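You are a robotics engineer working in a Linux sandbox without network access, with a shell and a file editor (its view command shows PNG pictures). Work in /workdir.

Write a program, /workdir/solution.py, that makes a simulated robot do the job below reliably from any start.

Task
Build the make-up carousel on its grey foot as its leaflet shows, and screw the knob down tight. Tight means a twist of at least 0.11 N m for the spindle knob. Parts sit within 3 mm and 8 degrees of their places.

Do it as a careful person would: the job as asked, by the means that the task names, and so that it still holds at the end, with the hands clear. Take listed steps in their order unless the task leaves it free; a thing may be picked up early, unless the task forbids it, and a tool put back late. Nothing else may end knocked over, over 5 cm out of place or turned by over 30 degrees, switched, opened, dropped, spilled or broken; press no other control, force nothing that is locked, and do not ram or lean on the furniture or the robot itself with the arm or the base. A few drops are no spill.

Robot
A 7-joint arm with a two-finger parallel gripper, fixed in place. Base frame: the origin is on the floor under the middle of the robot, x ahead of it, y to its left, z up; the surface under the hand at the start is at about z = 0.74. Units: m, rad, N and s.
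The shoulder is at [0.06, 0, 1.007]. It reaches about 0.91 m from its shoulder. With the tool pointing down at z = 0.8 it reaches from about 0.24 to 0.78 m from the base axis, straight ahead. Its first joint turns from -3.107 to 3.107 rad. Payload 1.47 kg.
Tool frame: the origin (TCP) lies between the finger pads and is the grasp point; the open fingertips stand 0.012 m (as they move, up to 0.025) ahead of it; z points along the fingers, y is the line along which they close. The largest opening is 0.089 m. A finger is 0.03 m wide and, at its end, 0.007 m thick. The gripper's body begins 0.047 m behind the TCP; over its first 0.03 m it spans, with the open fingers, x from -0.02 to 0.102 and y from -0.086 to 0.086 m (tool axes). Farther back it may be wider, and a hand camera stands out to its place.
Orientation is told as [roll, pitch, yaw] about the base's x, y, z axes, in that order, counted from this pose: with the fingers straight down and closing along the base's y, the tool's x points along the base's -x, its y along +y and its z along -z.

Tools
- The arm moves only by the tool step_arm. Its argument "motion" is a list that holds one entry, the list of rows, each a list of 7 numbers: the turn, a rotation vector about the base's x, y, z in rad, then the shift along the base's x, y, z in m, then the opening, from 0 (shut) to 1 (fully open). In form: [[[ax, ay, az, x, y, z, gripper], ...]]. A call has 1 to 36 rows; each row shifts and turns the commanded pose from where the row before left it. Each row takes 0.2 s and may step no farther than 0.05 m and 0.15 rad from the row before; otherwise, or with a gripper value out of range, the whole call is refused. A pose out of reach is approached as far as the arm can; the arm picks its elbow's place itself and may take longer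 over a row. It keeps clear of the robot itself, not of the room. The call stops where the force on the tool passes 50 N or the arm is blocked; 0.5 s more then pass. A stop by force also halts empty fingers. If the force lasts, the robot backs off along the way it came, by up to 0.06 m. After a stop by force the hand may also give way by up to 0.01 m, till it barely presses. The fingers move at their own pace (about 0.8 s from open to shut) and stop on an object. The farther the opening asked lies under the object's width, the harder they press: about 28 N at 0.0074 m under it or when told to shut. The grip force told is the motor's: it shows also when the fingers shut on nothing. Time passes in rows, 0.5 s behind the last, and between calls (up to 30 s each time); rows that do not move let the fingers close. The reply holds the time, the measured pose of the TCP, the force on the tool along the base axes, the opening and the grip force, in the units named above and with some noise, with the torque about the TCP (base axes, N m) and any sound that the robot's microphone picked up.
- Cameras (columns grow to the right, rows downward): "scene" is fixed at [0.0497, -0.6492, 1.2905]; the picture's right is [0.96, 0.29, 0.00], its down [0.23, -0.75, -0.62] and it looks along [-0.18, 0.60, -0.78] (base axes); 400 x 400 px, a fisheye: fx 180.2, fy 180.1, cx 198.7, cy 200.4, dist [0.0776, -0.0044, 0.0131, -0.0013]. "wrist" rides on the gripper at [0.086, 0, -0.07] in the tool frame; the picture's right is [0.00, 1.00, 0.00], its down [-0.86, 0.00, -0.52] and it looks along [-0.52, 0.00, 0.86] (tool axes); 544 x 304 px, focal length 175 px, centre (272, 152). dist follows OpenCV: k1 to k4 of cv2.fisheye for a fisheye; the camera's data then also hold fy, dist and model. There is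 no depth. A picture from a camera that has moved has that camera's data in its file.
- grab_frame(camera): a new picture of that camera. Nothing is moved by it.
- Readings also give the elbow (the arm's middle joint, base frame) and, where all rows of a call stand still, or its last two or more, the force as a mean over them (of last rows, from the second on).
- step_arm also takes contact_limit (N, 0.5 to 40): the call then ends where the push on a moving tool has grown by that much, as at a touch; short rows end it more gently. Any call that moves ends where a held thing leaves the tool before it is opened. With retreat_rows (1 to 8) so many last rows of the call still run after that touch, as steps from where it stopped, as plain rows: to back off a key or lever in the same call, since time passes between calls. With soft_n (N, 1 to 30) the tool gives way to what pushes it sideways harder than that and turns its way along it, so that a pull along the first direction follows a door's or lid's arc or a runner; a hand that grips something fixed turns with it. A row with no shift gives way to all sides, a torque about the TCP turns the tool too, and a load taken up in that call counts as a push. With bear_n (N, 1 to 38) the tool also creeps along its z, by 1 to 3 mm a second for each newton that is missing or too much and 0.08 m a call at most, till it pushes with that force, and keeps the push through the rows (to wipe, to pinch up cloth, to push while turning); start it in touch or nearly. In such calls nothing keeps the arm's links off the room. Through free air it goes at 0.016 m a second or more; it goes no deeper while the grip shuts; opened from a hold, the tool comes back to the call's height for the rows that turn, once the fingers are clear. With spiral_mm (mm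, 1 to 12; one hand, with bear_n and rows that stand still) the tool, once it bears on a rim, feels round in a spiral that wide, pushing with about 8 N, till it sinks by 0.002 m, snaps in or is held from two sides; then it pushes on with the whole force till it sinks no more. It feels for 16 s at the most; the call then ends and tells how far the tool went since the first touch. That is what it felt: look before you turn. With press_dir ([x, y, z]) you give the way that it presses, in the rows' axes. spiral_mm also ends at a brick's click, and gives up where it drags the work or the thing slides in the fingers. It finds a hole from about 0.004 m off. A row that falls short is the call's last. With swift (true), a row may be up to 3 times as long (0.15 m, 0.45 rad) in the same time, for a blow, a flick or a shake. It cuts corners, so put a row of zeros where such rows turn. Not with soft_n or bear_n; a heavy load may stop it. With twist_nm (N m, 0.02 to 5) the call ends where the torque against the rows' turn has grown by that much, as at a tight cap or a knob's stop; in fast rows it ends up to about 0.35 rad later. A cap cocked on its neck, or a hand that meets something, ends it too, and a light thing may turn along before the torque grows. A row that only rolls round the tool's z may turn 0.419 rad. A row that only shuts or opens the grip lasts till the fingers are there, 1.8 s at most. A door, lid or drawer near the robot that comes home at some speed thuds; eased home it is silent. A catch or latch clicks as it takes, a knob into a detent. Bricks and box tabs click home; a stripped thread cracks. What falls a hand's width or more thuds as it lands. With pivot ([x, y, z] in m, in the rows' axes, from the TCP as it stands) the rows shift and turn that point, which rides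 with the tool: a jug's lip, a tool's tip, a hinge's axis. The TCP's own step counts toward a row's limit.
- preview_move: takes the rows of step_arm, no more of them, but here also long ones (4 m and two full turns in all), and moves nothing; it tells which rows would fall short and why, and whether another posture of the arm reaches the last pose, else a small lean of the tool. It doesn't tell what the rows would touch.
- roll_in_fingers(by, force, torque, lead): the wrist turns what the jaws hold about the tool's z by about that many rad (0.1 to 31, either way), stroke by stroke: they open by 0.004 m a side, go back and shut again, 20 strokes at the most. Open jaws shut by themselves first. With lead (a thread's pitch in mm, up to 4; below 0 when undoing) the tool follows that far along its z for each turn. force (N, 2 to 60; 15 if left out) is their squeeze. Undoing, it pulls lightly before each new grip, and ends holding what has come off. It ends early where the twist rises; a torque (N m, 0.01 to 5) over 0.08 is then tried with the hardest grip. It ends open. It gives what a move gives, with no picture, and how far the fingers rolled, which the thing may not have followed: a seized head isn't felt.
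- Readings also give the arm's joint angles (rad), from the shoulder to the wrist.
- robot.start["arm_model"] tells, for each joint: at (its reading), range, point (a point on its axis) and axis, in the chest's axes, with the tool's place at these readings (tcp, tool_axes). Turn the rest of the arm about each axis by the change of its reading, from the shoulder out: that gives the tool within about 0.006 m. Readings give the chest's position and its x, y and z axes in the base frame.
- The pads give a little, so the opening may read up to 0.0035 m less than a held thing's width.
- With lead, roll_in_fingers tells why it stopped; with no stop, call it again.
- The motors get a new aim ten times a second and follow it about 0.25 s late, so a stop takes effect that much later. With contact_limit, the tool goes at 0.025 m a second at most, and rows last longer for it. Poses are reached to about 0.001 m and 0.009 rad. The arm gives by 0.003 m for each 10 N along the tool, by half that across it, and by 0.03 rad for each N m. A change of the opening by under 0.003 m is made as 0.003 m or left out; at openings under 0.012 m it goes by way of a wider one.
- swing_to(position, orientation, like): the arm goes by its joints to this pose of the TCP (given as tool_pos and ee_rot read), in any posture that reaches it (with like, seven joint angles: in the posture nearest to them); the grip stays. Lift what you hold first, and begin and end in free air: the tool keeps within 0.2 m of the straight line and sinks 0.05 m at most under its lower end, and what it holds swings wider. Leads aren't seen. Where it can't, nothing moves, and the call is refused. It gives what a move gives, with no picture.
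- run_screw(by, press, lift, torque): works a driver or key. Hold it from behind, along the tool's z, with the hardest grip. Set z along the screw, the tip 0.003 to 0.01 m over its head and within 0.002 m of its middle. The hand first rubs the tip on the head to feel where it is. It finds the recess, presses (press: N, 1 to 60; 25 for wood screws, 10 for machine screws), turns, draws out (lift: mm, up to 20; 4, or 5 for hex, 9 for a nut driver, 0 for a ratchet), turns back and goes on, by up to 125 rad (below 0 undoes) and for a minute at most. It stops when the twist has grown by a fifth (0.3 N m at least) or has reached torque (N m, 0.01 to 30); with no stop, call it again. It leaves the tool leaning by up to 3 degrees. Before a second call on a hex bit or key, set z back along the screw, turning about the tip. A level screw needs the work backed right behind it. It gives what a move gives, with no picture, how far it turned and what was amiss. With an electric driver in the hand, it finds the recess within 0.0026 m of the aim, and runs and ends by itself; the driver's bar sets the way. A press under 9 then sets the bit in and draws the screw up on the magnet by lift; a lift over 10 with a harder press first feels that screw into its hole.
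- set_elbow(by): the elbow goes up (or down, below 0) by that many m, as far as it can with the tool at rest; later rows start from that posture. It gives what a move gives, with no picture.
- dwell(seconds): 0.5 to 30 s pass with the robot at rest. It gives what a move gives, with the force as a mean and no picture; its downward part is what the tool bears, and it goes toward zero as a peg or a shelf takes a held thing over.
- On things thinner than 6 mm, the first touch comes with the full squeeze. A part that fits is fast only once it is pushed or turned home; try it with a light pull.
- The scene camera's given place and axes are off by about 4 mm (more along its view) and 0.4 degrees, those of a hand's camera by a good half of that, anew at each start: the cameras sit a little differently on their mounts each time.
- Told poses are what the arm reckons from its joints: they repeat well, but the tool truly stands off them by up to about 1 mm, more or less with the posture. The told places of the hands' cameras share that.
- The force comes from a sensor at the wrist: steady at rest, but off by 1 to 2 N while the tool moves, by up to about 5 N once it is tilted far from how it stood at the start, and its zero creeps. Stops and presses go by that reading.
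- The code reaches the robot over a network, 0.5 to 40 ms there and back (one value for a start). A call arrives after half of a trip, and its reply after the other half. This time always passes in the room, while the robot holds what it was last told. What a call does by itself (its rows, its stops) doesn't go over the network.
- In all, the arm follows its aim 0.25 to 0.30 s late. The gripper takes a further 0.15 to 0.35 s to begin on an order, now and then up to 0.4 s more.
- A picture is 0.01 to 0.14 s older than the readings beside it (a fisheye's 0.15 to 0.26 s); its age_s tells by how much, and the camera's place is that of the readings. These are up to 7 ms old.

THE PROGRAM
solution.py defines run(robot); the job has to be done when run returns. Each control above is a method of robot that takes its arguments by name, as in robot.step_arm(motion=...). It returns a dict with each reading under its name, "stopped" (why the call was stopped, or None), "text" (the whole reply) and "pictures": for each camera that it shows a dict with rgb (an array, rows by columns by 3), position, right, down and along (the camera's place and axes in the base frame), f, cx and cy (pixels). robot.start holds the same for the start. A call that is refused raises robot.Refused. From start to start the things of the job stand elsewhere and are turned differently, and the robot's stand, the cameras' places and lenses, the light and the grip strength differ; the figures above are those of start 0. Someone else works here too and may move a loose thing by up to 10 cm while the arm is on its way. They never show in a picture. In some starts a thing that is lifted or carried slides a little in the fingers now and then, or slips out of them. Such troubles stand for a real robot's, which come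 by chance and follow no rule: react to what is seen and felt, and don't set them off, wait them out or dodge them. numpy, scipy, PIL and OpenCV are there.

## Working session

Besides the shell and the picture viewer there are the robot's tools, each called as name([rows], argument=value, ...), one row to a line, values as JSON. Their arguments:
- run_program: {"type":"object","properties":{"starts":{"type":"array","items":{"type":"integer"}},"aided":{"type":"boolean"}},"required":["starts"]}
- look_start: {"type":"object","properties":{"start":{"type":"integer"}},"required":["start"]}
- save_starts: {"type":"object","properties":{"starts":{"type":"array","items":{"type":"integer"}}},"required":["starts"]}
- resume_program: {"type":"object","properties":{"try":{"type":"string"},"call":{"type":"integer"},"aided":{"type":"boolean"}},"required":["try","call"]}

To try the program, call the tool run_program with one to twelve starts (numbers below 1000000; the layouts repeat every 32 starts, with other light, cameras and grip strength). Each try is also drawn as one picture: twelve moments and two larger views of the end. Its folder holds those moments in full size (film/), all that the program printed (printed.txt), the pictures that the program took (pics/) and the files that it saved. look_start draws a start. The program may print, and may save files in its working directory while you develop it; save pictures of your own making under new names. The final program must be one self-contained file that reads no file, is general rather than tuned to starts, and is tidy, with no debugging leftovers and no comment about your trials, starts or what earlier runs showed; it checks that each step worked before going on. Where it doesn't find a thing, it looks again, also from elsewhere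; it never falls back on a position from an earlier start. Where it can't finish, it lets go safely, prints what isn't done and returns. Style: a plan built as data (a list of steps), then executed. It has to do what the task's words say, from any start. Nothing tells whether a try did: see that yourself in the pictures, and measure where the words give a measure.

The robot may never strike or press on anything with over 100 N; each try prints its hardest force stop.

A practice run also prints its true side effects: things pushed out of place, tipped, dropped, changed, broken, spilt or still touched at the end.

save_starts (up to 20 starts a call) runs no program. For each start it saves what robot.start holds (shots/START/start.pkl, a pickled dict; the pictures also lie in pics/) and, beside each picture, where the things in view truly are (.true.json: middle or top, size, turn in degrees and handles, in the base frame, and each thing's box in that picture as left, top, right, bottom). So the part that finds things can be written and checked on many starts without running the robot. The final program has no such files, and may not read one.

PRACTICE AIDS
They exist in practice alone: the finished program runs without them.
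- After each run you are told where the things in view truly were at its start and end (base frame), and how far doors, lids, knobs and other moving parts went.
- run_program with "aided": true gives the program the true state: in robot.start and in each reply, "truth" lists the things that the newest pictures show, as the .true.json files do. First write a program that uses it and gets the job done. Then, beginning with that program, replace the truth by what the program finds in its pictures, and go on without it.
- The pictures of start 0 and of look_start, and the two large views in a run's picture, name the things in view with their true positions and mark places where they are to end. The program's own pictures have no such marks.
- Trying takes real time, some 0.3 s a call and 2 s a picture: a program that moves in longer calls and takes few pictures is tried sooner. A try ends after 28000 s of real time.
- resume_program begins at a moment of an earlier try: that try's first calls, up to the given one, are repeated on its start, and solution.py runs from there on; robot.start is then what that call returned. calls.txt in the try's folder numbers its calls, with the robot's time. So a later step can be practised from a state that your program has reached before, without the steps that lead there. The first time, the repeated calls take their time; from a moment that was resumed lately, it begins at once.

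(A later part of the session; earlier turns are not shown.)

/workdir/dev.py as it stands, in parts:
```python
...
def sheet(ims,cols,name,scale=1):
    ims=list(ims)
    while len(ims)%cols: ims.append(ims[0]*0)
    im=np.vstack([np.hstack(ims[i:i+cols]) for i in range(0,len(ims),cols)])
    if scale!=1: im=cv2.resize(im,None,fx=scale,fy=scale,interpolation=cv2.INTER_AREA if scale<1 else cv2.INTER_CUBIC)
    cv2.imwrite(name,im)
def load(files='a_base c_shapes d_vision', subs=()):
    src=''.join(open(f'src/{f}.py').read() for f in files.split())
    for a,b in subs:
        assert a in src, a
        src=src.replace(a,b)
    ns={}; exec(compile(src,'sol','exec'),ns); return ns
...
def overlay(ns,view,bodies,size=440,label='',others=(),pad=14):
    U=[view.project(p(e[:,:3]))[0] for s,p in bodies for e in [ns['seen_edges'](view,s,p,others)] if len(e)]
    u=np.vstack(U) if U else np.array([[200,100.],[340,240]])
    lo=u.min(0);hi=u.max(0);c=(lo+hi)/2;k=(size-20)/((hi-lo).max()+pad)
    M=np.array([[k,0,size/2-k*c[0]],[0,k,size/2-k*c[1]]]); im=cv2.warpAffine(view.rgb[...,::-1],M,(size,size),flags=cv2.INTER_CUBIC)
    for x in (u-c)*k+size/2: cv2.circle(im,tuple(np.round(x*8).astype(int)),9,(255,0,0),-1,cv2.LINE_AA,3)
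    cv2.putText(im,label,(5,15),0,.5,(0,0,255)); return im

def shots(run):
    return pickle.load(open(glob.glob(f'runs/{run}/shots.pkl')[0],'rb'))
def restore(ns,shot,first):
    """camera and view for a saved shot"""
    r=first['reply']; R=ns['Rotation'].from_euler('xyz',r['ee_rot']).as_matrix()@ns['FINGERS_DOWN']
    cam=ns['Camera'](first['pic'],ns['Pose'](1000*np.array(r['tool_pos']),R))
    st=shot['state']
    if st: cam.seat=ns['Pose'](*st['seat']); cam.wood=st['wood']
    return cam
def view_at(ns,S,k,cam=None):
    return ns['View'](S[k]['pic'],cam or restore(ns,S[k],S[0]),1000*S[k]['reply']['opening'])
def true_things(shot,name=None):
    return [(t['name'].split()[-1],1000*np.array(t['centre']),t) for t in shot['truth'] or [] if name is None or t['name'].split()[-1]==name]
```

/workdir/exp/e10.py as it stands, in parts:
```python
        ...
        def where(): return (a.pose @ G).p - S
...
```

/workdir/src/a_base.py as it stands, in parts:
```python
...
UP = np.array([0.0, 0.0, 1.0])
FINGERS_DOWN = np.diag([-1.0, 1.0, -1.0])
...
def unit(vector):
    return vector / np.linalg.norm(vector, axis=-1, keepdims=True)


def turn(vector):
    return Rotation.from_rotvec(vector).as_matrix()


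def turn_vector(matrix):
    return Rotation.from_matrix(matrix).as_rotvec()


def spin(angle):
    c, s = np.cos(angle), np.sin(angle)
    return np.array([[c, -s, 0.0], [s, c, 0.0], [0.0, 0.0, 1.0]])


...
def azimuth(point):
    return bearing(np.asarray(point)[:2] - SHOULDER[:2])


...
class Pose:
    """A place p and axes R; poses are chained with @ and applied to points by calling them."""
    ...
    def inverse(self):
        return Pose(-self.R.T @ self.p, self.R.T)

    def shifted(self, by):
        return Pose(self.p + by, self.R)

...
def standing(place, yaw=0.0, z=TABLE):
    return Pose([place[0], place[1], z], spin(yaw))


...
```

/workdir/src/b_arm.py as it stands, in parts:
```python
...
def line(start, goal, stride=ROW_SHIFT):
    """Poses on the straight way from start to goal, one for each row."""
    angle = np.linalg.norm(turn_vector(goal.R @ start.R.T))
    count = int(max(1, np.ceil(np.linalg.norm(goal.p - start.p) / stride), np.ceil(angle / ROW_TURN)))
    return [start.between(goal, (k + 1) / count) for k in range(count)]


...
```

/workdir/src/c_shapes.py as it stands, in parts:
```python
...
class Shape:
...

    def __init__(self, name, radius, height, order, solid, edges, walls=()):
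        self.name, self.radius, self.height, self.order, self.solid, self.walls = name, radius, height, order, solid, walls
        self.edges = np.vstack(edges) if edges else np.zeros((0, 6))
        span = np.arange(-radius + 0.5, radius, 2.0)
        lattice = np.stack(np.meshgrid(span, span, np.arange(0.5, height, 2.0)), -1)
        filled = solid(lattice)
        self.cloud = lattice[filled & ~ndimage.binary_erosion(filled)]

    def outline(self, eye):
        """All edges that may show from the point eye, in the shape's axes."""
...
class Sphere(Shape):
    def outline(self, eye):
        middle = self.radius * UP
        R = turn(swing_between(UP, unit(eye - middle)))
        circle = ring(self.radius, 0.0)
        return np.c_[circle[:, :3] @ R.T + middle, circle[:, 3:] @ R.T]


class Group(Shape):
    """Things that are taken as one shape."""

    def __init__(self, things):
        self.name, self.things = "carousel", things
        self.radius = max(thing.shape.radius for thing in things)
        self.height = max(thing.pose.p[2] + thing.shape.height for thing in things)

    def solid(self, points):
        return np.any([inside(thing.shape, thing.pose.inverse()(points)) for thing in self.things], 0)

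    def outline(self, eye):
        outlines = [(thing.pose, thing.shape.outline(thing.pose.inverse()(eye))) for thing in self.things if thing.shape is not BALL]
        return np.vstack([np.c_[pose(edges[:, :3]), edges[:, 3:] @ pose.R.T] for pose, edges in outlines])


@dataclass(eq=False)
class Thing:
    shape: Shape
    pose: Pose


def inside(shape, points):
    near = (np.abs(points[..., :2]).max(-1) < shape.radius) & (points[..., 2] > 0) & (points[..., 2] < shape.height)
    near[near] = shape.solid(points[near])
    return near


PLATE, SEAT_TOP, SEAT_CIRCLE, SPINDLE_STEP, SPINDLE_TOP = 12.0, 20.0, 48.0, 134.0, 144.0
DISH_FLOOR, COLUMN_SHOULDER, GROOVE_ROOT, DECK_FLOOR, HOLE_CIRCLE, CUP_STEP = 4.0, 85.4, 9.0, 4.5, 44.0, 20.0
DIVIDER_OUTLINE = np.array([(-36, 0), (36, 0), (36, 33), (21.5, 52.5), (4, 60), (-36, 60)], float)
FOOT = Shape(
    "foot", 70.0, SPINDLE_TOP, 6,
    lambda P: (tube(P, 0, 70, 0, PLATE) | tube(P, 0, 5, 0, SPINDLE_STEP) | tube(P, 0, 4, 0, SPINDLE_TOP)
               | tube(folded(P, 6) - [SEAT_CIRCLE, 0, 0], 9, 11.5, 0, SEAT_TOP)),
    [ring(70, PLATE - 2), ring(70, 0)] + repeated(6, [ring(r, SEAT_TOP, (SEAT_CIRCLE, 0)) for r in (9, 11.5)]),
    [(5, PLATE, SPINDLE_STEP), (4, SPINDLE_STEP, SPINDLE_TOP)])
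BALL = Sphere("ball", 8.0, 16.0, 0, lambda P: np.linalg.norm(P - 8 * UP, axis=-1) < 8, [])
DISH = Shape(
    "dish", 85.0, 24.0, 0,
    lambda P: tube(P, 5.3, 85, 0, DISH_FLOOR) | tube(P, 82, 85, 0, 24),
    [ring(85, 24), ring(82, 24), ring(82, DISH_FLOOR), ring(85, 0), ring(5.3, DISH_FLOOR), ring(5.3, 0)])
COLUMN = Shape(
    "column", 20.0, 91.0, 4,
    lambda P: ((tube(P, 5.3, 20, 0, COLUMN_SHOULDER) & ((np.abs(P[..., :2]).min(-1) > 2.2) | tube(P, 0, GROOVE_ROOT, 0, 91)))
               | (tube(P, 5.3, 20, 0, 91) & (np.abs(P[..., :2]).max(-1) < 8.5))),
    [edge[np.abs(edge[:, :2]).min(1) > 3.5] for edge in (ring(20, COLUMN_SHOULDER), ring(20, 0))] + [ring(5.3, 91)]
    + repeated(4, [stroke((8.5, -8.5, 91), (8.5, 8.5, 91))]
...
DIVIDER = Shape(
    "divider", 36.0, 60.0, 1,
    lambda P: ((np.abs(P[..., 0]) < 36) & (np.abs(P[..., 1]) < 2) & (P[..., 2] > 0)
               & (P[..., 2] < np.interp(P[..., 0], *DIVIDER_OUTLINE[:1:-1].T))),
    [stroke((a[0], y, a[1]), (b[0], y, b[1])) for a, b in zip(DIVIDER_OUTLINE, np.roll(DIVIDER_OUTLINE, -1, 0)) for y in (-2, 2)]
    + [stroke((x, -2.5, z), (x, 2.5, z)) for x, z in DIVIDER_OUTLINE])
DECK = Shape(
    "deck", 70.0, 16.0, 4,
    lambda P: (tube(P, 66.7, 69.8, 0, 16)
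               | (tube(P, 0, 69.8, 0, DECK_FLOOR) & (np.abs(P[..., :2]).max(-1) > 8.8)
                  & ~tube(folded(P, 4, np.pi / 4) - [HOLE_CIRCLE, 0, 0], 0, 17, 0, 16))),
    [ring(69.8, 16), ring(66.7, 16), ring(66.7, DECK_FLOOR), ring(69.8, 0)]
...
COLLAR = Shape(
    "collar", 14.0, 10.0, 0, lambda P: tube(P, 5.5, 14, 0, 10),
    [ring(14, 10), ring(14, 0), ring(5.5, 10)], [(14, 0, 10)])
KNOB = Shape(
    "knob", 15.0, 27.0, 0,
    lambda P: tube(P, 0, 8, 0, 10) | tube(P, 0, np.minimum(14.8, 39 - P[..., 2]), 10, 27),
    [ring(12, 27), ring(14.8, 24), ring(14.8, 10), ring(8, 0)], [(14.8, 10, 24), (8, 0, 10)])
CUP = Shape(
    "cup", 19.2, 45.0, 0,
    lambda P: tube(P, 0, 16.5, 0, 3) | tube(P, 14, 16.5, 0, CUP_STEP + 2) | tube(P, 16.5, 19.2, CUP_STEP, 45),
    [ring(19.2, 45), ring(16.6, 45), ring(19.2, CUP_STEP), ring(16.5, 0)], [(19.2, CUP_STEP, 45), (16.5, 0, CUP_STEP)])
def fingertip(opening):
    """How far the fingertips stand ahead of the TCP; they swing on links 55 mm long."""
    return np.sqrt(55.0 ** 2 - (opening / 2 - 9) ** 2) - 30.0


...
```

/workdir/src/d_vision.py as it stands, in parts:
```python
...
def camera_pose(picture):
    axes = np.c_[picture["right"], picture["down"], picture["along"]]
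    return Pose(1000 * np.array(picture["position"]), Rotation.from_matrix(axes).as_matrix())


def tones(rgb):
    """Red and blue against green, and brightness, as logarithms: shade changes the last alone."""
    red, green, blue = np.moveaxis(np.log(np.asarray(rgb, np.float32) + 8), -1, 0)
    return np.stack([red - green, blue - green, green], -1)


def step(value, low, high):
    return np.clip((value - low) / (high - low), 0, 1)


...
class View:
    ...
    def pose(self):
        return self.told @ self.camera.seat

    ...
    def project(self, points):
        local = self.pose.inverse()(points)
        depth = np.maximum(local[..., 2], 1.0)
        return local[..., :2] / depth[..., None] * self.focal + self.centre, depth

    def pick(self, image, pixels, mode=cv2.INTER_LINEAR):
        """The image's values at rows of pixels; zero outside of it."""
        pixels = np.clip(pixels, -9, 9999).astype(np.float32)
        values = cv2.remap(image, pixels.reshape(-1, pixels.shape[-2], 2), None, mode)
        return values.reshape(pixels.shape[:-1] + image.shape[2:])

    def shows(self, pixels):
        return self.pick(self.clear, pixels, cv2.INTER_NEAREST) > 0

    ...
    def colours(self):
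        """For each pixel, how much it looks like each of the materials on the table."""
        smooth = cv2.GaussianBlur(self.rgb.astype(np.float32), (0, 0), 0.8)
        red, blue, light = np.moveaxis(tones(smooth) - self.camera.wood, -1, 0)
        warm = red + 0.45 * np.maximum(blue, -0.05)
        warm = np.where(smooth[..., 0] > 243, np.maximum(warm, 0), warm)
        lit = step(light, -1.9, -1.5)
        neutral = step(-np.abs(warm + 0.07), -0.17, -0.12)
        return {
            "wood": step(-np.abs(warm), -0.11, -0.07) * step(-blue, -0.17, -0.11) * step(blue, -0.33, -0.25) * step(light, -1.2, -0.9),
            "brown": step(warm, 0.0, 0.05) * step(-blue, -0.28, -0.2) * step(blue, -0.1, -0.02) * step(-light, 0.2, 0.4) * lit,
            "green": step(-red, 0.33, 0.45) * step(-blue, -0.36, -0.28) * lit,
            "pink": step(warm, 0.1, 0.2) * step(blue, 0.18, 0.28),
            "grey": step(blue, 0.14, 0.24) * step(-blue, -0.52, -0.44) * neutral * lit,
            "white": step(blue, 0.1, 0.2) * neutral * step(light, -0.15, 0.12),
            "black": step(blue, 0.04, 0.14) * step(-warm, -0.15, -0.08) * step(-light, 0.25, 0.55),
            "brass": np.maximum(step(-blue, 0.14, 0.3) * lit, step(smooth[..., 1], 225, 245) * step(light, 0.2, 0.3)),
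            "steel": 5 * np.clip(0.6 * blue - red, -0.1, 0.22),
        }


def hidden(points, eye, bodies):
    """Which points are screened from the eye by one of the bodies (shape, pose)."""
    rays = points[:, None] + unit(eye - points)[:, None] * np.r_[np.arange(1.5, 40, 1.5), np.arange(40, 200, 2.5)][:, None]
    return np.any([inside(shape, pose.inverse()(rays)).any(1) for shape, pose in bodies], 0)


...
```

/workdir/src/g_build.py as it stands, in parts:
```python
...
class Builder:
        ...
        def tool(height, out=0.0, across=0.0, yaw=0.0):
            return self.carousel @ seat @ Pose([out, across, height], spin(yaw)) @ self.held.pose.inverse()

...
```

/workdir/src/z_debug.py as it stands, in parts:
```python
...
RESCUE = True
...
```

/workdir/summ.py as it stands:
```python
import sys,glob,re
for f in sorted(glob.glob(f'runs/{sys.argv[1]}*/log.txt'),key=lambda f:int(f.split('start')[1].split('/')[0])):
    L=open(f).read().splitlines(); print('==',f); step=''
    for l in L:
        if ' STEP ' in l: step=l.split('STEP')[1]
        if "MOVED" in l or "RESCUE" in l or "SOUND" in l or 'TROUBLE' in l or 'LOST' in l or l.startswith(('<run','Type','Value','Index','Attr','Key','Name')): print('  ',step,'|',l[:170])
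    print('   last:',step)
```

```bash
cd /workdir && cat > t8.py <<'E'
from dev import *
ns=load('a_base c_shapes d_vision e_scene'); globals().update({k:v for k,v in ns.items() if not k.startswith('__')})
S=shots('021_start1')['shots']
ims=[]
for k in (84,85,86,87):
    v=view_at(ns,S,k); st=S[min(k+1,86)]['state'] if k<87 else S[k]['state']
    H=Pose(*S[85]['state']['held'][1]); C=Pose(*st['carousel'])
    if k<87: ims.append(overlay(ns,v,[(DECK,v.tool@H)],size=620,label=str(k)))
    else: ims.append(overlay(ns,v,[(DECK,C@Pose(117*UP))],size=620,label=str(k)))
sheet(ims,2,'v/a.png')
E
python3 t8.py
```

```text
(no output)
```

View /workdir/v/a.png

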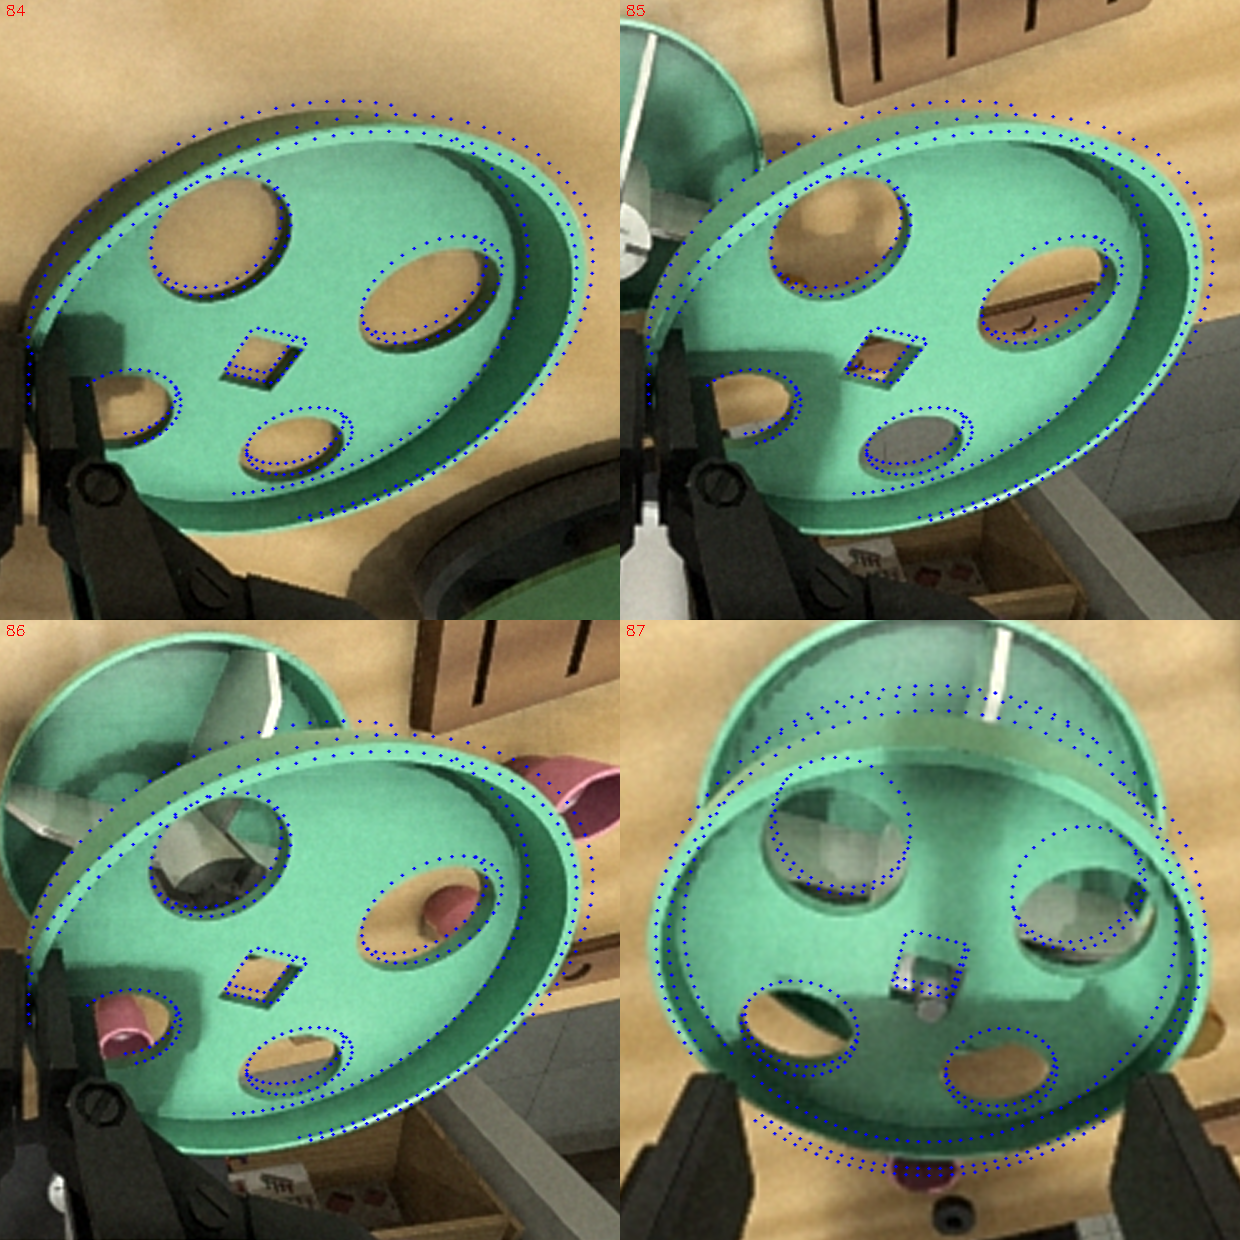

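```bash
cd /workdir
cat >> dev.py <<'E'
def true_bodies(ns,shot):
    """upright true things as (shape,pose)"""
    out=[]; SH={ns[n].name:ns[n] for n in 'FOOT BALL DISH COLUMN DIVIDER DECK COLLAR KNOB CUP'.split()}
    for n,c,t in true_things(shot):
        if n in SH and (t['tilt']<3 or n=='ball'):
            s=SH[n]; z=c[2]-s.height/2
            if abs(z-740)<1.2: z=740
            out.append((s,ns['standing'](c,np.radians(t['yaw'])*(s.order>0),z)))
    return out
def splat(ns,v,bodies):
    depth=np.full(v.rgb.shape[:2],1e4,np.float32); lab=np.full(depth.shape,-1)
    for i,(s,p) in enumerate(bodies):
        u,d=v.project(p(s.cloud)); u=np.round(u).astype(int); ok=(u[:,0]>=0)&(u[:,0]<544)&(u[:,1]>=0)&(u[:,1]<304)&(d>20)
        if not ok.any(): continue
        D=np.full(depth.shape,1e4,np.float32); np.minimum.at(D,(u[ok,1],u[ok,0]),d[ok])
        k=int(2*175/np.median(d[ok])*1.3)+2; D=cv2.morphologyEx(D,cv2.MORPH_OPEN,np.ones((k|1,k|1),np.uint8))
        lab[D<depth]=i; depth=np.minimum(depth,D)
    return lab
E
cat > t9.py <<'E'
from dev import *
ns=load('a_base c_shapes d_vision e_scene'); globals().update({k:v for k,v in ns.items() if not k.startswith('__')})
P={}
for run in ['021_start1','021_start4','021_start2','021_start3','020_start6','020_start5','019_start0']:
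    S=shots(run)['shots']
    for k in range(14,len(S),2):
        if not S[k]['state']['loose']: continue
        v=view_at(ns,S,k); B=true_bodies(ns,S[k]); lab=splat(ns,v,B)
        T=tones(cv2.GaussianBlur(v.rgb.astype(np.float32),(0,0),0.8))-v.camera.wood
        for i,(s,p) in enumerate(B):
            m=cv2.erode(np.uint8((lab==i)&(v.clear>0)),np.ones((5,5) if s is not BALL else (3,3),np.uint8))>0
            if m.sum()>10: x=T[m]; P.setdefault(s.name,[]).append(x[np.random.randint(0,len(x),60)])
        free=cv2.erode(np.uint8((lab<0)&(v.clear>0)),np.ones((7,7),np.uint8))
        for n,c,t in true_things(S[k],'block'):
            if 'divider' in t['name']:
                pts=standing(c,np.radians(t['yaw']),756)(np.random.uniform(-1,1,(80,3))*[65,36,0]); u=v.project(pts)[0]
                ok=v.pick(free,u,cv2.INTER_NEAREST)>0; P.setdefault('rack',[]).append(v.pick(T,u)[ok])
        C=Pose(*S[k]['state']['carousel']); pts=C.p+spin(azimuth(C.p))@np.array([-60,-80,0])+np.random.uniform(-1,1,(200,3))*[90,90,0]; u=v.project(pts)[0]
        ok=v.pick(free,u,cv2.INTER_NEAREST)>0; P.setdefault('wood',[]).append(v.pick(T,u)[ok])
P={k:np.vstack(v) for k,v in P.items()}; pickle.dump(P,open('data/tones.pkl','wb'))
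ims=[]
for n,x in P.items():
    im=np.full((300,300,3),255,np.uint8)
    for g in np.arange(-1,1.01,.2):
        q=int(150+g*150); cv2.line(im,(q,0),(q,300),(225,)*3 if abs(g)>.01 else (150,)*3); cv2.line(im,(0,q),(300,q),(225,)*3 if abs(g)>.01 else (150,)*3)
    for r,b,l in x[np.random.permutation(len(x))[:4000]]:
        c=cv2.applyColorMap(np.uint8([[np.clip((l+2)/2.5,0,1)*255]]),cv2.COLORMAP_JET)[0,0]
        cv2.circle(im,(int(150+r*150),int(150-b*150)),0,tuple(map(int,c)),-1)
    cv2.putText(im,n,(5,15),0,.6,(0,0,0)); ims.append(im)
    print(n,len(x),np.percentile(x,[5,50,95],axis=0).T.round(2).tolist())
sheet(ims,4,'v/a.png')
E
python3 t9.py
```

```text
foot 12600 [[-0.6, -0.19, -0.04], [0.07, 0.31, 0.34], [-1.55, -0.41, -0.07]]
dish 12060 [[-0.78, -0.62, -0.34], [-0.04, 0.1, 0.16], [-0.77, -0.12, 0.17]]
divider 33780 [[-0.53, -0.07, 0.03], [0.07, 0.15, 0.21], [-0.86, -0.48, 0.0]]
deck 9240 [[-0.73, -0.63, -0.32], [-0.06, 0.1, 0.14], [-0.72, -0.03, 0.19]]
cup 32400 [[0.1, 0.37, 0.54], [0.07, 0.33, 0.48], [-1.54, -0.8, -0.25]]
ball 28680 [[-0.2, -0.14, 0.02], [-0.02, 0.24, 0.32], [-1.05, -0.44, 0.01]]
wood 18376 [[-0.06, 0.01, 0.06], [-0.09, -0.02, 0.07], [-0.71, -0.08, 0.09]]
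column 9840 [[-0.65, -0.15, -0.02], [0.06, 0.16, 0.27], [-0.92, -0.23, 0.25]]
collar 3480 [[-0.2, -0.13, 0.06], [-0.12, 0.23, 0.31], [-1.97, -1.16, -0.47]]
knob 4020 [[-0.69, 0.07, 0.24], [-0.72, -0.36, 0.09], [-0.94, -0.49, -0.01]]
rack 2224 [[0.03, 0.08, 0.17], [-0.1, 0.02, 0.11], [-1.48, -0.46, -0.25]]
```

View /workdir/v/a.png

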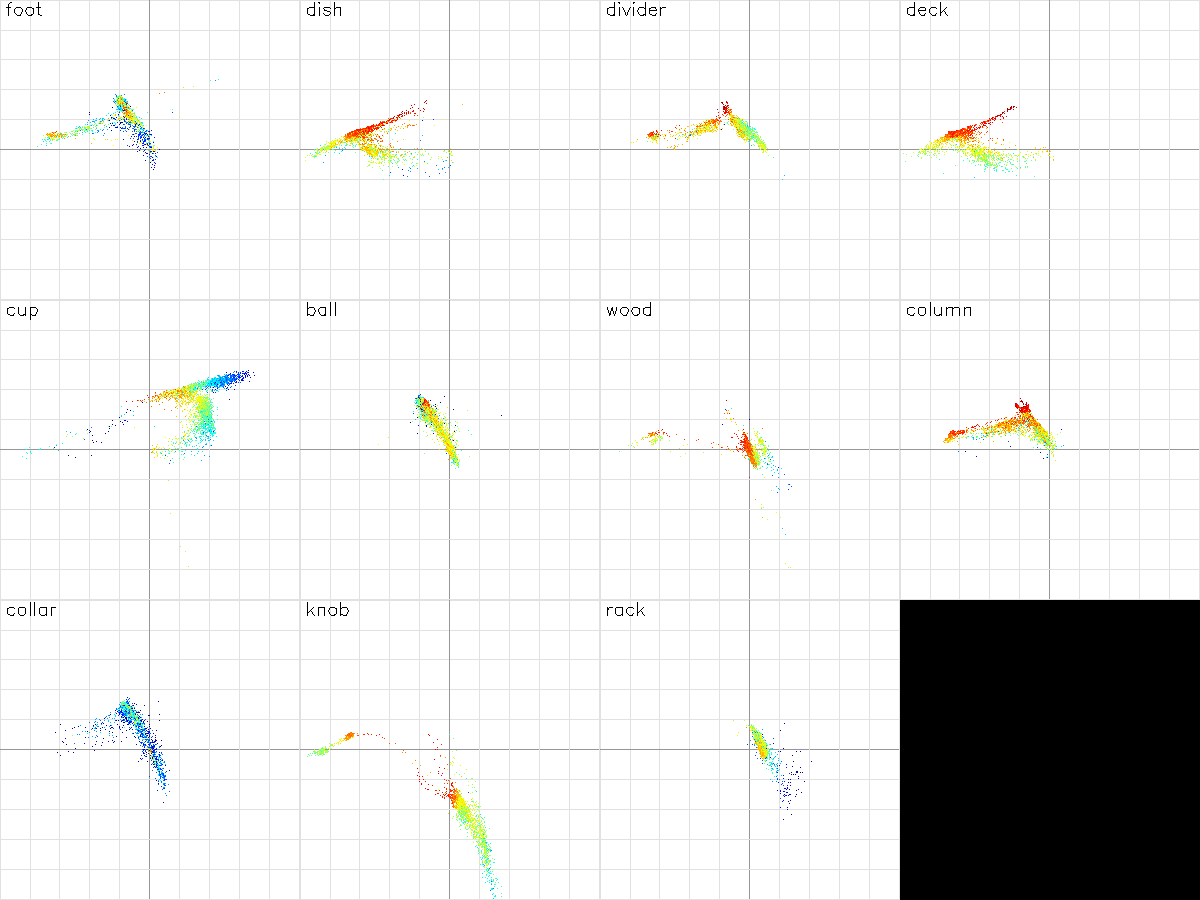

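```bash
cd /workdir && cp -r src src_v1 && python3 - <<'E'
s=open('src/c_shapes.py').read()
old=s[s.index("class Group(Shape):"):s.index("def inside(")]
new='''@dataclass(eq=False)
class Thing:
    shape: Shape
    pose: Pose

    def carried_by(self, pose):
        return Thing(self.shape, pose @ self.pose)

    @property
    def middle(self):
        return self.pose(self.shape.height / 2 * UP)


'''
s=s.replace(old,new)
s=s.replace('''    def __init__(self, name, radius, height, order, solid, edges, walls=()):
        self.name, self.radius, self.height, self.order, self.solid, self.walls = name, radius, height, order, solid, walls
''','''    def __init__(self, name, material, radius, height, order, solid, edges, walls=()):
        self.name, self.material, self.radius, self.height = name, material, radius, height
        self.order, self.solid, self.walls = order, solid, walls
''')
for n,m in dict(foot='pale',ball='steel',dish='green',column='pale',divider='pale',deck='green',collar='black',knob='brass',cup='pink').items():
    s=s.replace(f'"{n}", ',f'"{n}", "{m}", ')
open('src/c_shapes.py','w').write(s)
s=open('src/d_vision.py').read()
s=s[:s.index("def hidden(")]
s=s.replace('''    def pick(self''','''    def rays(self, pixels):
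        return unit(np.c_[(pixels - self.centre) / self.focal, np.ones(len(pixels))] @ self.pose.R.T)

    def pick(self''')
s=s.replace('''        return {
            "wood"''','''        green, pink = step(-red - 0.75 * np.maximum(blue, 0), 0.08, 0.28), step(warm, 0.12, 0.22) * step(blue, 0.0, 0.1)
        pale = step(blue, 0.03, 0.13) * step(-blue, -0.52, -0.44) * step(red + 0.75 * blue, -0.4, -0.2) * (1 - pink)
        self.own = {
            "green": green, "pink": pink, "pale": pale,
            "black": np.maximum(pale * step(-light, 0.25, 0.55), step(-light, 1.1, 1.5)),
            "brass": np.maximum(step(-blue, 0.12, 0.26), step(smooth[..., 1], 225, 245) * step(light, 0.2, 0.3)),
            "steel": np.maximum(pale, 0.7 * step(-light, 0.3, 0.7)),
        }
        return {
            "wood"''')
s+='''def depths(eye, rays, thing):
    """How far each ray from the eye goes till it meets the thing."""
    shape, back = thing.shape, thing.pose.inverse()
    origin, rays, size = back(eye), rays @ back.R.T, np.hypot(shape.radius, shape.height / 2)
    offset = shape.height / 2 * UP - origin
    middle = rays @ offset
    near = offset @ offset - middle ** 2 < size ** 2
    steps = middle[near, None] + np.arange(-size, size, 1.5)
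    hits = inside(shape, origin + steps[..., None] * rays[near, None]) & (steps > 0)
    result = np.full(len(rays), np.inf)
    result[near] = np.where(hits, steps, np.inf).min(1)
    return result


class Trace:
    """The edges of a thing that a view shows, and on which of their sides its material should be seen."""
    SIDE = 1.5  # pixels

    def __init__(self, view, thing, others, most=400):
        self.view, eye = view, view.pose.p
        view.colours
        self.material = view.own[thing.shape.material]
        edges = thing.shape.outline(thing.pose.inverse()(eye))
        edges = edges[view.shows(view.project(thing.pose(edges[:, :3]))[0])][::1 + len(edges) // (2 * most)]
        self.points, self.tangents = thing.pose(edges[:, :3]), edges[:, 3:] @ thing.pose.R.T
        pixels, normals = self.in_picture(Pose())[1:]
        things = [thing] + [other for other in others if other is not thing]
        rays = view.rays(np.vstack([pixels + side * self.SIDE * normals for side in (0, -1, 1)]))
        met = np.array([depths(eye, rays, other) for other in things]).reshape(len(things), 3, -1)
        alike = np.array([other.shape.material == thing.shape.material for other in things])
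        keep = met[:, 0].min(0) > np.linalg.norm(self.points - eye, axis=1) - 1.5
        self.sides = (alike[met[:, 1:].argmin(0)] & np.isfinite(met[:, 1:].min(0)))[:, keep]
        self.points, self.tangents = self.points[keep], self.tangents[keep]

    def __len__(self):
        return len(self.points)

    def in_picture(self, move):
        """The points after a move, their pixels and the edges' normals there."""
        points = move(self.points)
        pixels = self.view.project(points)[0]
        along = unit(self.view.project(points + 0.1 * self.tangents @ move.R.T)[0] - pixels + 1e-12)
        return points, pixels, np.c_[-along[:, 1], along[:, 0]]

    def agreement(self, pixels, normals):
        """How well the material lies on the right sides of edges at these pixels (any number for each point, points last)."""
        seen = [self.view.pick(self.material, pixels + side * self.SIDE * normals) for side in (-1, 1)]
        first, second = [0.2 + 0.8 * np.where(expected, share, 1 - share) for expected, share in zip(self.sides, seen)]
        return first * second

    def merits(self, shifts):
        """For each shift of the thing, the summed clearness of its edges."""
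        view, (points, _, normals) = self.view, self.in_picture(Pose())
        pixels = view.project(points + shifts[:, None])[0]
        change = np.linalg.norm(view.pick(view.signal, pixels + 0.6 * normals) - view.pick(view.signal, pixels - 0.6 * normals), axis=-1)
        return ((0.1 + np.sqrt(np.minimum(change, 0.3))) * self.agreement(pixels, normals) * view.shows(pixels)).sum(1)

    def match(self, move, reach):
        """For each point: how far off the picture's edge is (pixels), how clear it is, and how the pixel moves with the point."""
        view, (points, pixels, normals) = self.view, self.in_picture(move)
        offsets = np.arange(-reach - 1, reach + 1.01, 0.25)
        across = pixels + offsets[:, None, None] * normals
        profile = view.pick(view.signal, across, cv2.INTER_CUBIC)
        contrast = np.linalg.norm(profile[4:] - profile[:-4], axis=-1)
        before, here, after, offsets = contrast[:-2], contrast[1:-1], contrast[2:], offsets[3:-3]
        agreement = self.agreement(across[3:-3], normals)
        merit = (here > before) * (here >= after) * np.sqrt(here) * agreement * np.exp(-(offsets[:, None] / reach) ** 2)
        best = (merit.argmax(0), np.arange(len(points)))
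        error = offsets[best[0]] + 0.125 * (before - after)[best] / np.minimum((before - 2 * here + after)[best], -1e-9)
        weight = here[best] ** 2 / (here[best] ** 2 + 0.07 ** 2) * agreement[best] * (merit[best] > 0)
        slope = np.c_[normals * view.focal, -(normals * (pixels - view.centre)).sum(1)] / view.project(points)[1][:, None]
        return points, np.where(weight > 0, error, 0.0), weight, slope @ view.pose.R.T


def traces(views, things, others, most=400):
    every = [Trace(view, thing, [*things, *others], most) for view in views for thing in things]
    return [trace for trace in every if len(trace)]


def search(views, things, span, turns=(np.zeros(3),), others=(), axes=np.eye(3)):
    """The move (a shift within span along the first two axes, and one of the turns) after which the things' edges show best."""
    pivot = things[0].pose.p
    spacing = max(0.6, 0.7 * min(view.project(pivot[None])[1][0] / view.focal for view in views))
    steps = np.arange(-np.ceil(span / spacing), np.ceil(span / spacing) + 1) * spacing
    shifts = np.array([(x, y, 0) for x in steps for y in steps if np.hypot(x, y) <= span + spacing / 2]) @ axes.T
    best = (-1.0, Pose())
    for vector in turns:
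        move = Pose(pivot, turn(vector)) @ Pose(-pivot)
        found = traces(views, [thing.carried_by(move) for thing in things], others, 150)
        merits = sum((trace.merits(shifts) for trace in found), np.zeros(len(shifts))) / (5 + sum(map(len, found)))
        if merits.max() > best[0]:
            best = (merits.max(), move.shifted(shifts[merits.argmax()]))
    return best[1]


LEVEL = (5, 5, 1e-3, 1e-5, 1e-5, 0.2)
REACHES = (3, 2.5, 2, 1.5, 1.5, 1.2, 1.2)


def fit(views, bodies, slack=LEVEL, others=(), reaches=REACHES, frame=None, camera_slack=None):
    """Moves the bodies (each a list of things) onto their edges in the views, and with camera_slack the camera on its mount too.

    slack is the expected error of each pose: a shift and a turn in the axes of frame, about its origin.
    Gives each body's move and the share of its edges that the pictures confirm.
    """
    camera, moves = views[0].camera, [Pose() for _ in bodies]
    stiffness = 1 / np.r_[np.tile(slack, len(bodies)), camera_slack or (1e-6,) * 6] ** 2
    frames = [frame or Pose(things[0].pose.p) for things in bodies]
    moved = np.zeros(len(stiffness))
    for number, reach in enumerate(reaches):
        if number in (0, len(reaches) // 2):
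            found = [(move.inverse(), traces(views, [thing.carried_by(move) for thing in things], others)) for things, move in zip(bodies, moves)]
        matrix, vector, support = np.diag(stiffness), -stiffness * moved, np.zeros((len(bodies), 2))
        for k, (move, about, (back, its_traces)) in enumerate(zip(moves, frames, found)):
            for trace in its_traces:
                (points, error, weight, slope), eye = trace.match(move @ back, reach), trace.view.pose
                support[k] += (weight * (np.abs(error) < 0.8)).sum(), len(error)
                weight = weight / (1 + (3 * error / reach) ** 2) ** 2 / 0.6 ** 2
                rows = np.zeros((len(error), len(moved)))
                rows[:, 6 * k:6 * k + 6] = np.c_[slope @ about.R, np.cross(points - about.p, slope) @ about.R]
                rows[:, -6:] = -np.c_[slope @ eye.R, np.cross(points - eye.p, slope) @ eye.R]
                matrix += rows.T @ (rows * weight[:, None])
                vector += rows.T @ (weight * error)
        change = np.linalg.solve(matrix, vector)
        moved += change
        nudges = [Pose(part[:3], turn(part[3:])) for part in change.reshape(-1, 6)]
        moves = [about @ nudge @ about.inverse() @ move for about, nudge, move in zip(frames, nudges, moves)]
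        if camera_slack:
            camera.seat = camera.seat @ nudges[-1]
    return moves, support[:, 0] / np.maximum(support[:, 1], 12)
'''
open('src/d_vision.py','w').write(s)
d=open('dev.py').read()
d=d.replace('''    U=[view.project(p(e[:,:3]))[0] for s,p in bodies for e in [ns['seen_edges'](view,s,p,others)] if len(e)]''','''    T=ns['traces']([view],[ns['Thing'](s,p) for s,p in bodies],others); U=[view.project(t.points)[0] for t in T]
    col=np.concatenate([t.sides.sum(0) for t in T]) if T else [0,0]''')
d=d.replace('''for x in (u-c)*k+size/2: cv2.circle(im,tuple(np.round(x*8).astype(int)),9,(255,0,0),-1,cv2.LINE_AA,3)''','''for x,q in zip((u-c)*k+size/2,col): cv2.circle(im,tuple(np.round(x*8).astype(int)),9,[(0,0,0),(0,0,255),(255,0,0)][q],-1,cv2.LINE_AA,3)''')
open('dev.py','w').write(d)
E
cat > t10.py <<'E'
# reference calibration from truth, against the in-run one
from dev import *
import sys,time
np.set_printoptions(suppress=True,precision=2,linewidth=200)
ns=load('a_base c_shapes d_vision e_scene'); globals().update({k:v for k,v in ns.items() if not k.startswith('__')})
for run in sys.argv[1:]:
    S=shots(run)['shots']; cam=restore(ns,S[20],S[0]); seat0=cam.seat
    # all still things, each with all the views in which truth shows it there
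    G={}
    for k in range(1,min(len(S),56)):
        B=[Thing(s,p) for s,p in true_bodies(ns,S[k])]
        for t in B:
            if t.shape in (FOOT,DISH,DECK,CUP,COLUMN) and t.pose.p[2]==740: G.setdefault((t.shape.name,tuple(t.pose.p)),[t,[]])[1].append(k)
    V={k:view_at(ns,S,k,cam) for k in range(1,min(len(S),48))}
    t0=time.time()
    G=[g for g in G.values() if len(g[1])>8]
    ks=[k for k in V if k%2==0 or k<16]
    moves,sup=fit([V[k] for k in ks],[[g[0]] for g in G],(1,1,.01,1e-5,1e-5,.02),camera_slack=(2.5,2.5,2.5,.005,.005,.005))
    print(run,'run',seat0.p,turn_vector(seat0.R)*1000,'ref',cam.seat.p,turn_vector(cam.seat.R)*1000,round(time.time()-t0))
    print('   ',[(g[0].shape.name,((m@g[0].pose).p-g[0].pose.p)[:2].round(1).tolist(),round(float(q),2)) for g,m,q in zip(G,moves,sup)])
E
python3 t10.py 021_start1 021_start4 020_start6 020_start5 019_start0
```

```text
021_start1 run [-1.16  1.23 -2.79] [ 3.53 -1.27  1.99] ref [-0.81  0.73 -1.64] [ 4.08 -3.25  1.34] 4
    [('foot', [0.5, -0.5], 0.46), ('dish', [0.1, -0.5], 0.52), ('column', [-0.8, -1.5], 0.45), ('deck', [0.4, -0.7], 0.51), ('cup', [-0.6, -1.0], 0.44), ('cup', [-0.6, -1.0], 0.41), ('cup', [-0.0, -1.1], 0.44), ('cup', [-1.2, -1.9], 0.49)]
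021_start4 run [-1.06  0.25  0.35] [-1.62  0.32 -0.35] ref [-1.09 -0.11  2.29] [-1.02  0.49 -0.28] 4
    [('foot', [-0.0, 0.2], 0.42), ('dish', [0.5, -0.1], 0.44), ('column', [-0.1, -0.0], 0.46), ('deck', [0.3, 0.1], 0.49), ('cup', [-0.0, -0.4], 0.42), ('cup', [-0.5, -0.4], 0.43), ('cup', [0.0, -0.3], 0.4), ('cup', [0.0, 0.1], 0.43)]
020_start6 run [-0.74  1.46 -7.15] [6.51 2.02 0.95] ref [-0.75  0.96 -5.63] [ 8.78  2.57 -0.67] 4
    [('foot', [-0.4, -0.2], 0.48), ('dish', [-0.5, -0.1], 0.32), ('column', [-0.6, 0.1], 0.48), ('deck', [-0.4, 0.4], 0.37), ('cup', [-0.5, -0.3], 0.43), ('cup', [-0.1, -0.5], 0.43), ('cup', [-0.4, -0.0], 0.38), ('cup', [-0.2, -0.1], 0.42)]
020_start5 run [-0.71  0.54 -0.57] [ 1.25 -0.55 -3.59] ref [-0.38 -0.73  0.99] [ 0.69 -1.45 -5.62] 4
    [('foot', [-0.3, -0.3], 0.45), ('dish', [0.0, 0.5], 0.43), ('column', [-0.7, 0.6], 0.52), ('deck', [0.1, 0.8], 0.55), ('cup', [-0.1, -0.0], 0.35), ('cup', [-0.3, -0.1], 0.47), ('cup', [0.0, -0.1], 0.47), ('cup', [-0.4, 0.1], 0.46), ('cup', [0.6, -0.4], 0.08)]
019_start0 run [ 0.23  1.87 -1.79] [-0.66  0.82 -1.92] ref [0.17 1.61 0.17] [-0.53  1.3  -2.46] 4
    [('foot', [-0.0, -0.1], 0.53), ('dish', [0.2, 0.1], 0.42), ('column', [-0.2, -0.6], 0.44), ('deck', [0.5, 1.0], 0.52), ('cup', [0.0, -0.6], 0.48), ('cup', [-0.6, -0.4], 0.5), ('cup', [0.1, 0.1], 0.48), ('cup', [0.2, 0.4], 0.53)]
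```

```bash
cd /workdir && cat > t8.py <<'E'
from dev import *
ns=load('a_base c_shapes d_vision e_scene'); globals().update({k:v for k,v in ns.items() if not k.startswith('__')})
REF={'021_start1':([-0.81,0.73,-1.64],[4.08,-3.25,1.34]),'020_start6':([-0.75,0.96,-5.63],[8.78,2.57,-0.67]),'019_start0':([0.17,1.61,0.17],[-0.53,1.3,-2.46])}
ims=[]
for run,(p,r) in REF.items():
    S=shots(run)['shots']; cam=restore(ns,S[20],S[0]); cam.seat=Pose(p,turn(np.array(r)/1000))
    V=[view_at(ns,S,k,cam) for k in range(2,14)]; v=V[0]
    im=np.mean([np.sort(np.array([x.rgb for x in V]),0)[6:11].mean(0)],0); im=(255*(im/255)**0.55).astype(np.uint8)[...,::-1]
    o=v.opening/2; tip=fingertip(v.opening); print(v.opening,tip,cam.mount.p)
    for sgn,x0 in ((-1,140),(1,324)):
        k=7; crop=cv2.resize(im[170:270,x0:x0+80],None,fx=k,fy=k,interpolation=cv2.INTER_CUBIC)
        for a,b in [((15,o,tip),(-15,o,tip)),((15,o,tip),(15,o+7,tip)),((15,o,tip),(15,o,tip-35)),((-15,o,tip),(-15,o,tip-35)),((15,o+7,tip),(15,o+7,tip-20))]:
            P=np.linspace(a,b,12)*[1,sgn,1]; u=(v.project(v.tool(P))[0]-[x0,170]+.5)*k-.5
            for x in u: cv2.circle(crop,tuple(np.round(x*8).astype(int)),9,(0,0,255),-1,cv2.LINE_AA,3)
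        ims.append(crop[:520,60:480] if sgn<0 else crop[:520,80:500])
sheet([ims[0],ims[2],ims[4],ims[1],ims[3],ims[5]],3,'v/a.png')
E
python3 t8.py
```

```text
89.0 12.008927622589937 [ 86.24005551   0.27219969 -70.12766026]
88.8 12.093229859444143 [ 86.1  -0.6 -70.3]
88.8 12.093229859444143 [ 86.3   0.1 -70.2]
```

View /workdir/v/a.png

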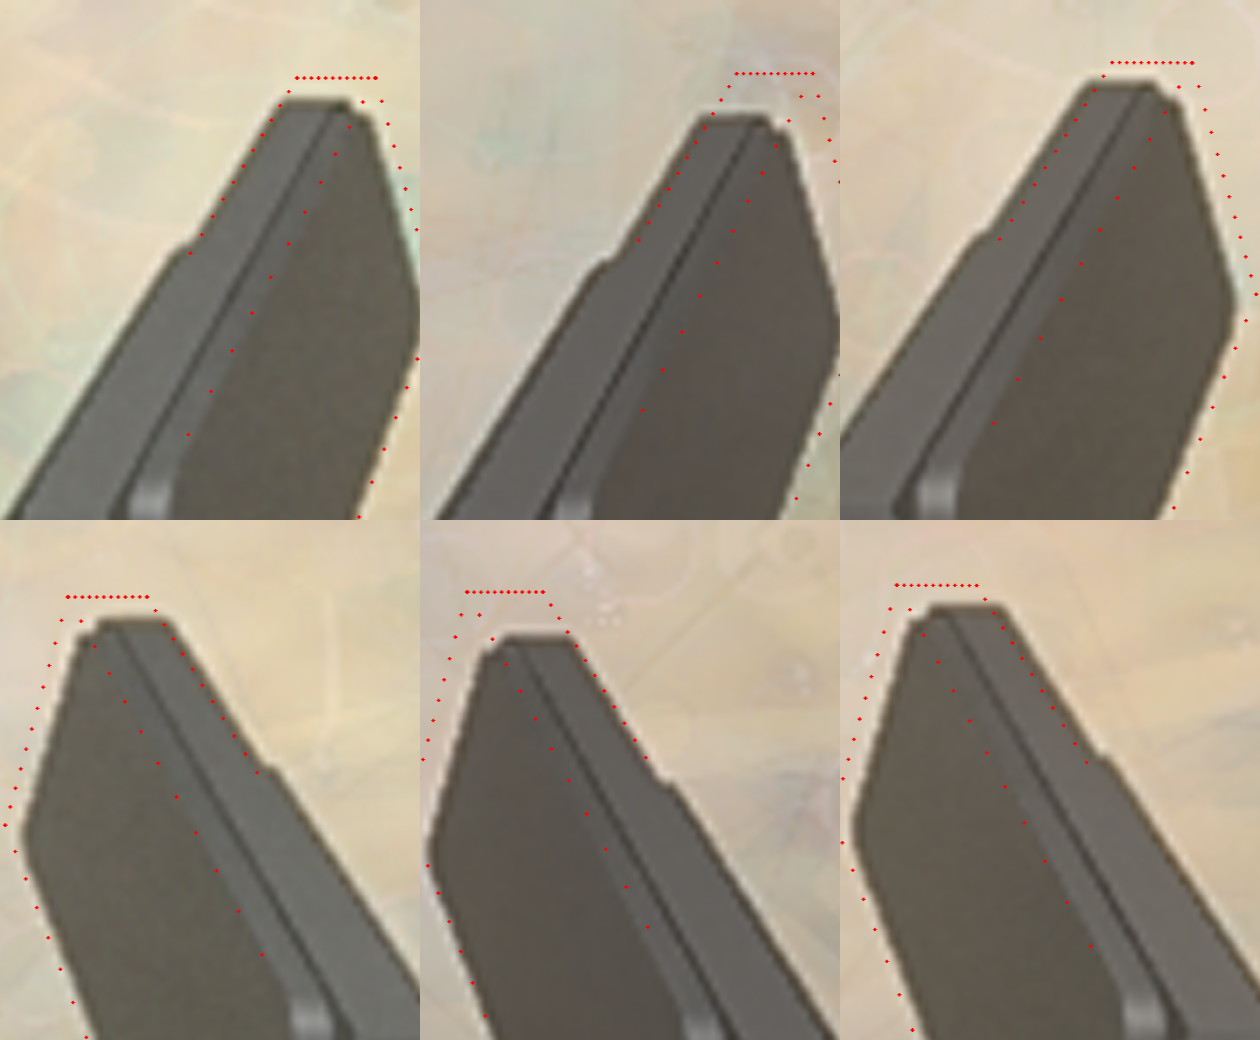

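```bash
cd /workdir && cat > t8.py <<'E'
from dev import *
np.set_printoptions(suppress=True,precision=2,linewidth=200)
ns=load('a_base c_shapes d_vision e_scene'); globals().update({k:v for k,v in ns.items() if not k.startswith('__')})
for run in ['021_start1','020_start6','019_start0','021_start4']:
    S=shots(run)['shots']; M=[]
    for x in S:
        r=x['reply']; R=Rotation.from_euler('xyz',r['ee_rot']).as_matrix()@FINGERS_DOWN
        m=Pose(1000*np.array(r['tool_pos']),R).inverse()@camera_pose(x['pic']); M.append(np.r_[m.p,1000*turn_vector(m.R@turn([0,0.543,0]).T@spin(-np.pi/2))*0,1000*m.R[:,2],x['pic']['f']])
    M=np.array(M)[:,[0,1,2,6,7,8,9]]; print(run,'first',M[0],'\n  median',np.median(M,0),'\n  std',M.std(0), 'mad', np.median(abs(M-np.median(M,0)),0))
E
python3 t8.py; ls shots | wc -l
```

```text
021_start1 first [  86.24    0.27  -70.13 -518.01   -0.52  855.37  174.6 ] 
  median [  85.09   -0.08  -70.1  -516.83   -0.26  856.09  174.6 ] 
  std [0.43 0.41 0.19 0.6  0.67 0.36 0.  ] mad [0.17 0.26 0.12 0.41 0.45 0.25 0.  ]
020_start6 first [  86.1    -0.6   -70.3  -516.61    0.9   856.22  174.6 ] 
  median [  85.37    0.07  -70.2  -517.07   -1.62  855.94  174.6 ] 
  std [0.3  0.31 0.19 1.2  1.09 0.73 0.  ] mad [0.19 0.25 0.13 1.   0.58 0.6  0.  ]
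019_start0 first [  86.3     0.1   -70.2  -518.26    0.01  855.23  174.6 ] 
  median [  85.3     0.16  -70.13 -516.83   -0.67  856.09  174.6 ] 
  std [0.43 0.36 0.17 0.91 0.87 0.55 0.  ] mad [0.26 0.27 0.1  0.69 0.68 0.42 0.  ]
021_start4 first [  85.8     0.56  -70.4  -517.73    0.5   855.55  174.6 ] 
  median [  85.51   -0.34  -70.14 -515.99   -0.07  856.59  174.6 ] 
  std [0.31 0.32 0.18 1.04 1.1  0.63 0.  ] mad [0.23 0.17 0.12 0.6  0.77 0.36 0.  ]
32
```

save_starts(starts=[100,101,102,103,104,105,106,107,108,109,110,111,112,113,114,115,116,117,118,119])

```text
shots/100: start.pkl, pics/000_scene.true.json, pics/000_wrist.true.json
shots/101: start.pkl, pics/000_scene.true.json, pics/000_wrist.true.json
shots/102: start.pkl, pics/000_scene.true.json, pics/000_wrist.true.json
shots/103: start.pkl, pics/000_scene.true.json, pics/000_wrist.true.json
shots/104: start.pkl, pics/000_scene.true.json, pics/000_wrist.true.json
shots/105: start.pkl, pics/000_scene.true.json, pics/000_wrist.true.json
shots/106: start.pkl, pics/000_scene.true.json, pics/000_wrist.true.json
shots/107: start.pkl, pics/000_scene.true.json, pics/000_wrist.true.json
shots/108: start.pkl, pics/000_scene.true.json, pics/000_wrist.true.json
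shots/109: start.pkl, pics/000_scene.true.json, pics/000_wrist.true.json
shots/110: start.pkl, pics/000_scene.true.json, pics/000_wrist.true.json
shots/111: start.pkl, pics/000_scene.true.json, pics/000_wrist.true.json
shots/112: start.pkl, pics/000_scene.true.json, pics/000_wrist.true.json
shots/113: start.pkl, pics/000_scene.true.json, pics/000_wrist.true.json
shots/114: start.pkl, pics/000_scene.true.json, pics/000_wrist.true.json
shots/115: start.pkl, pics/000_scene.true.json, pics/000_wrist.true.json
shots/116: start.pkl, pics/000_scene.true.json, pics/000_wrist.true.json
shots/117: start.pkl, pics/000_scene.true.json, pics/000_wrist.true.json
shots/118: start.pkl, pics/000_scene.true.json, pics/000_wrist.true.json
shots/119: start.pkl, pics/000_scene.true.json, pics/000_wrist.true.json
```

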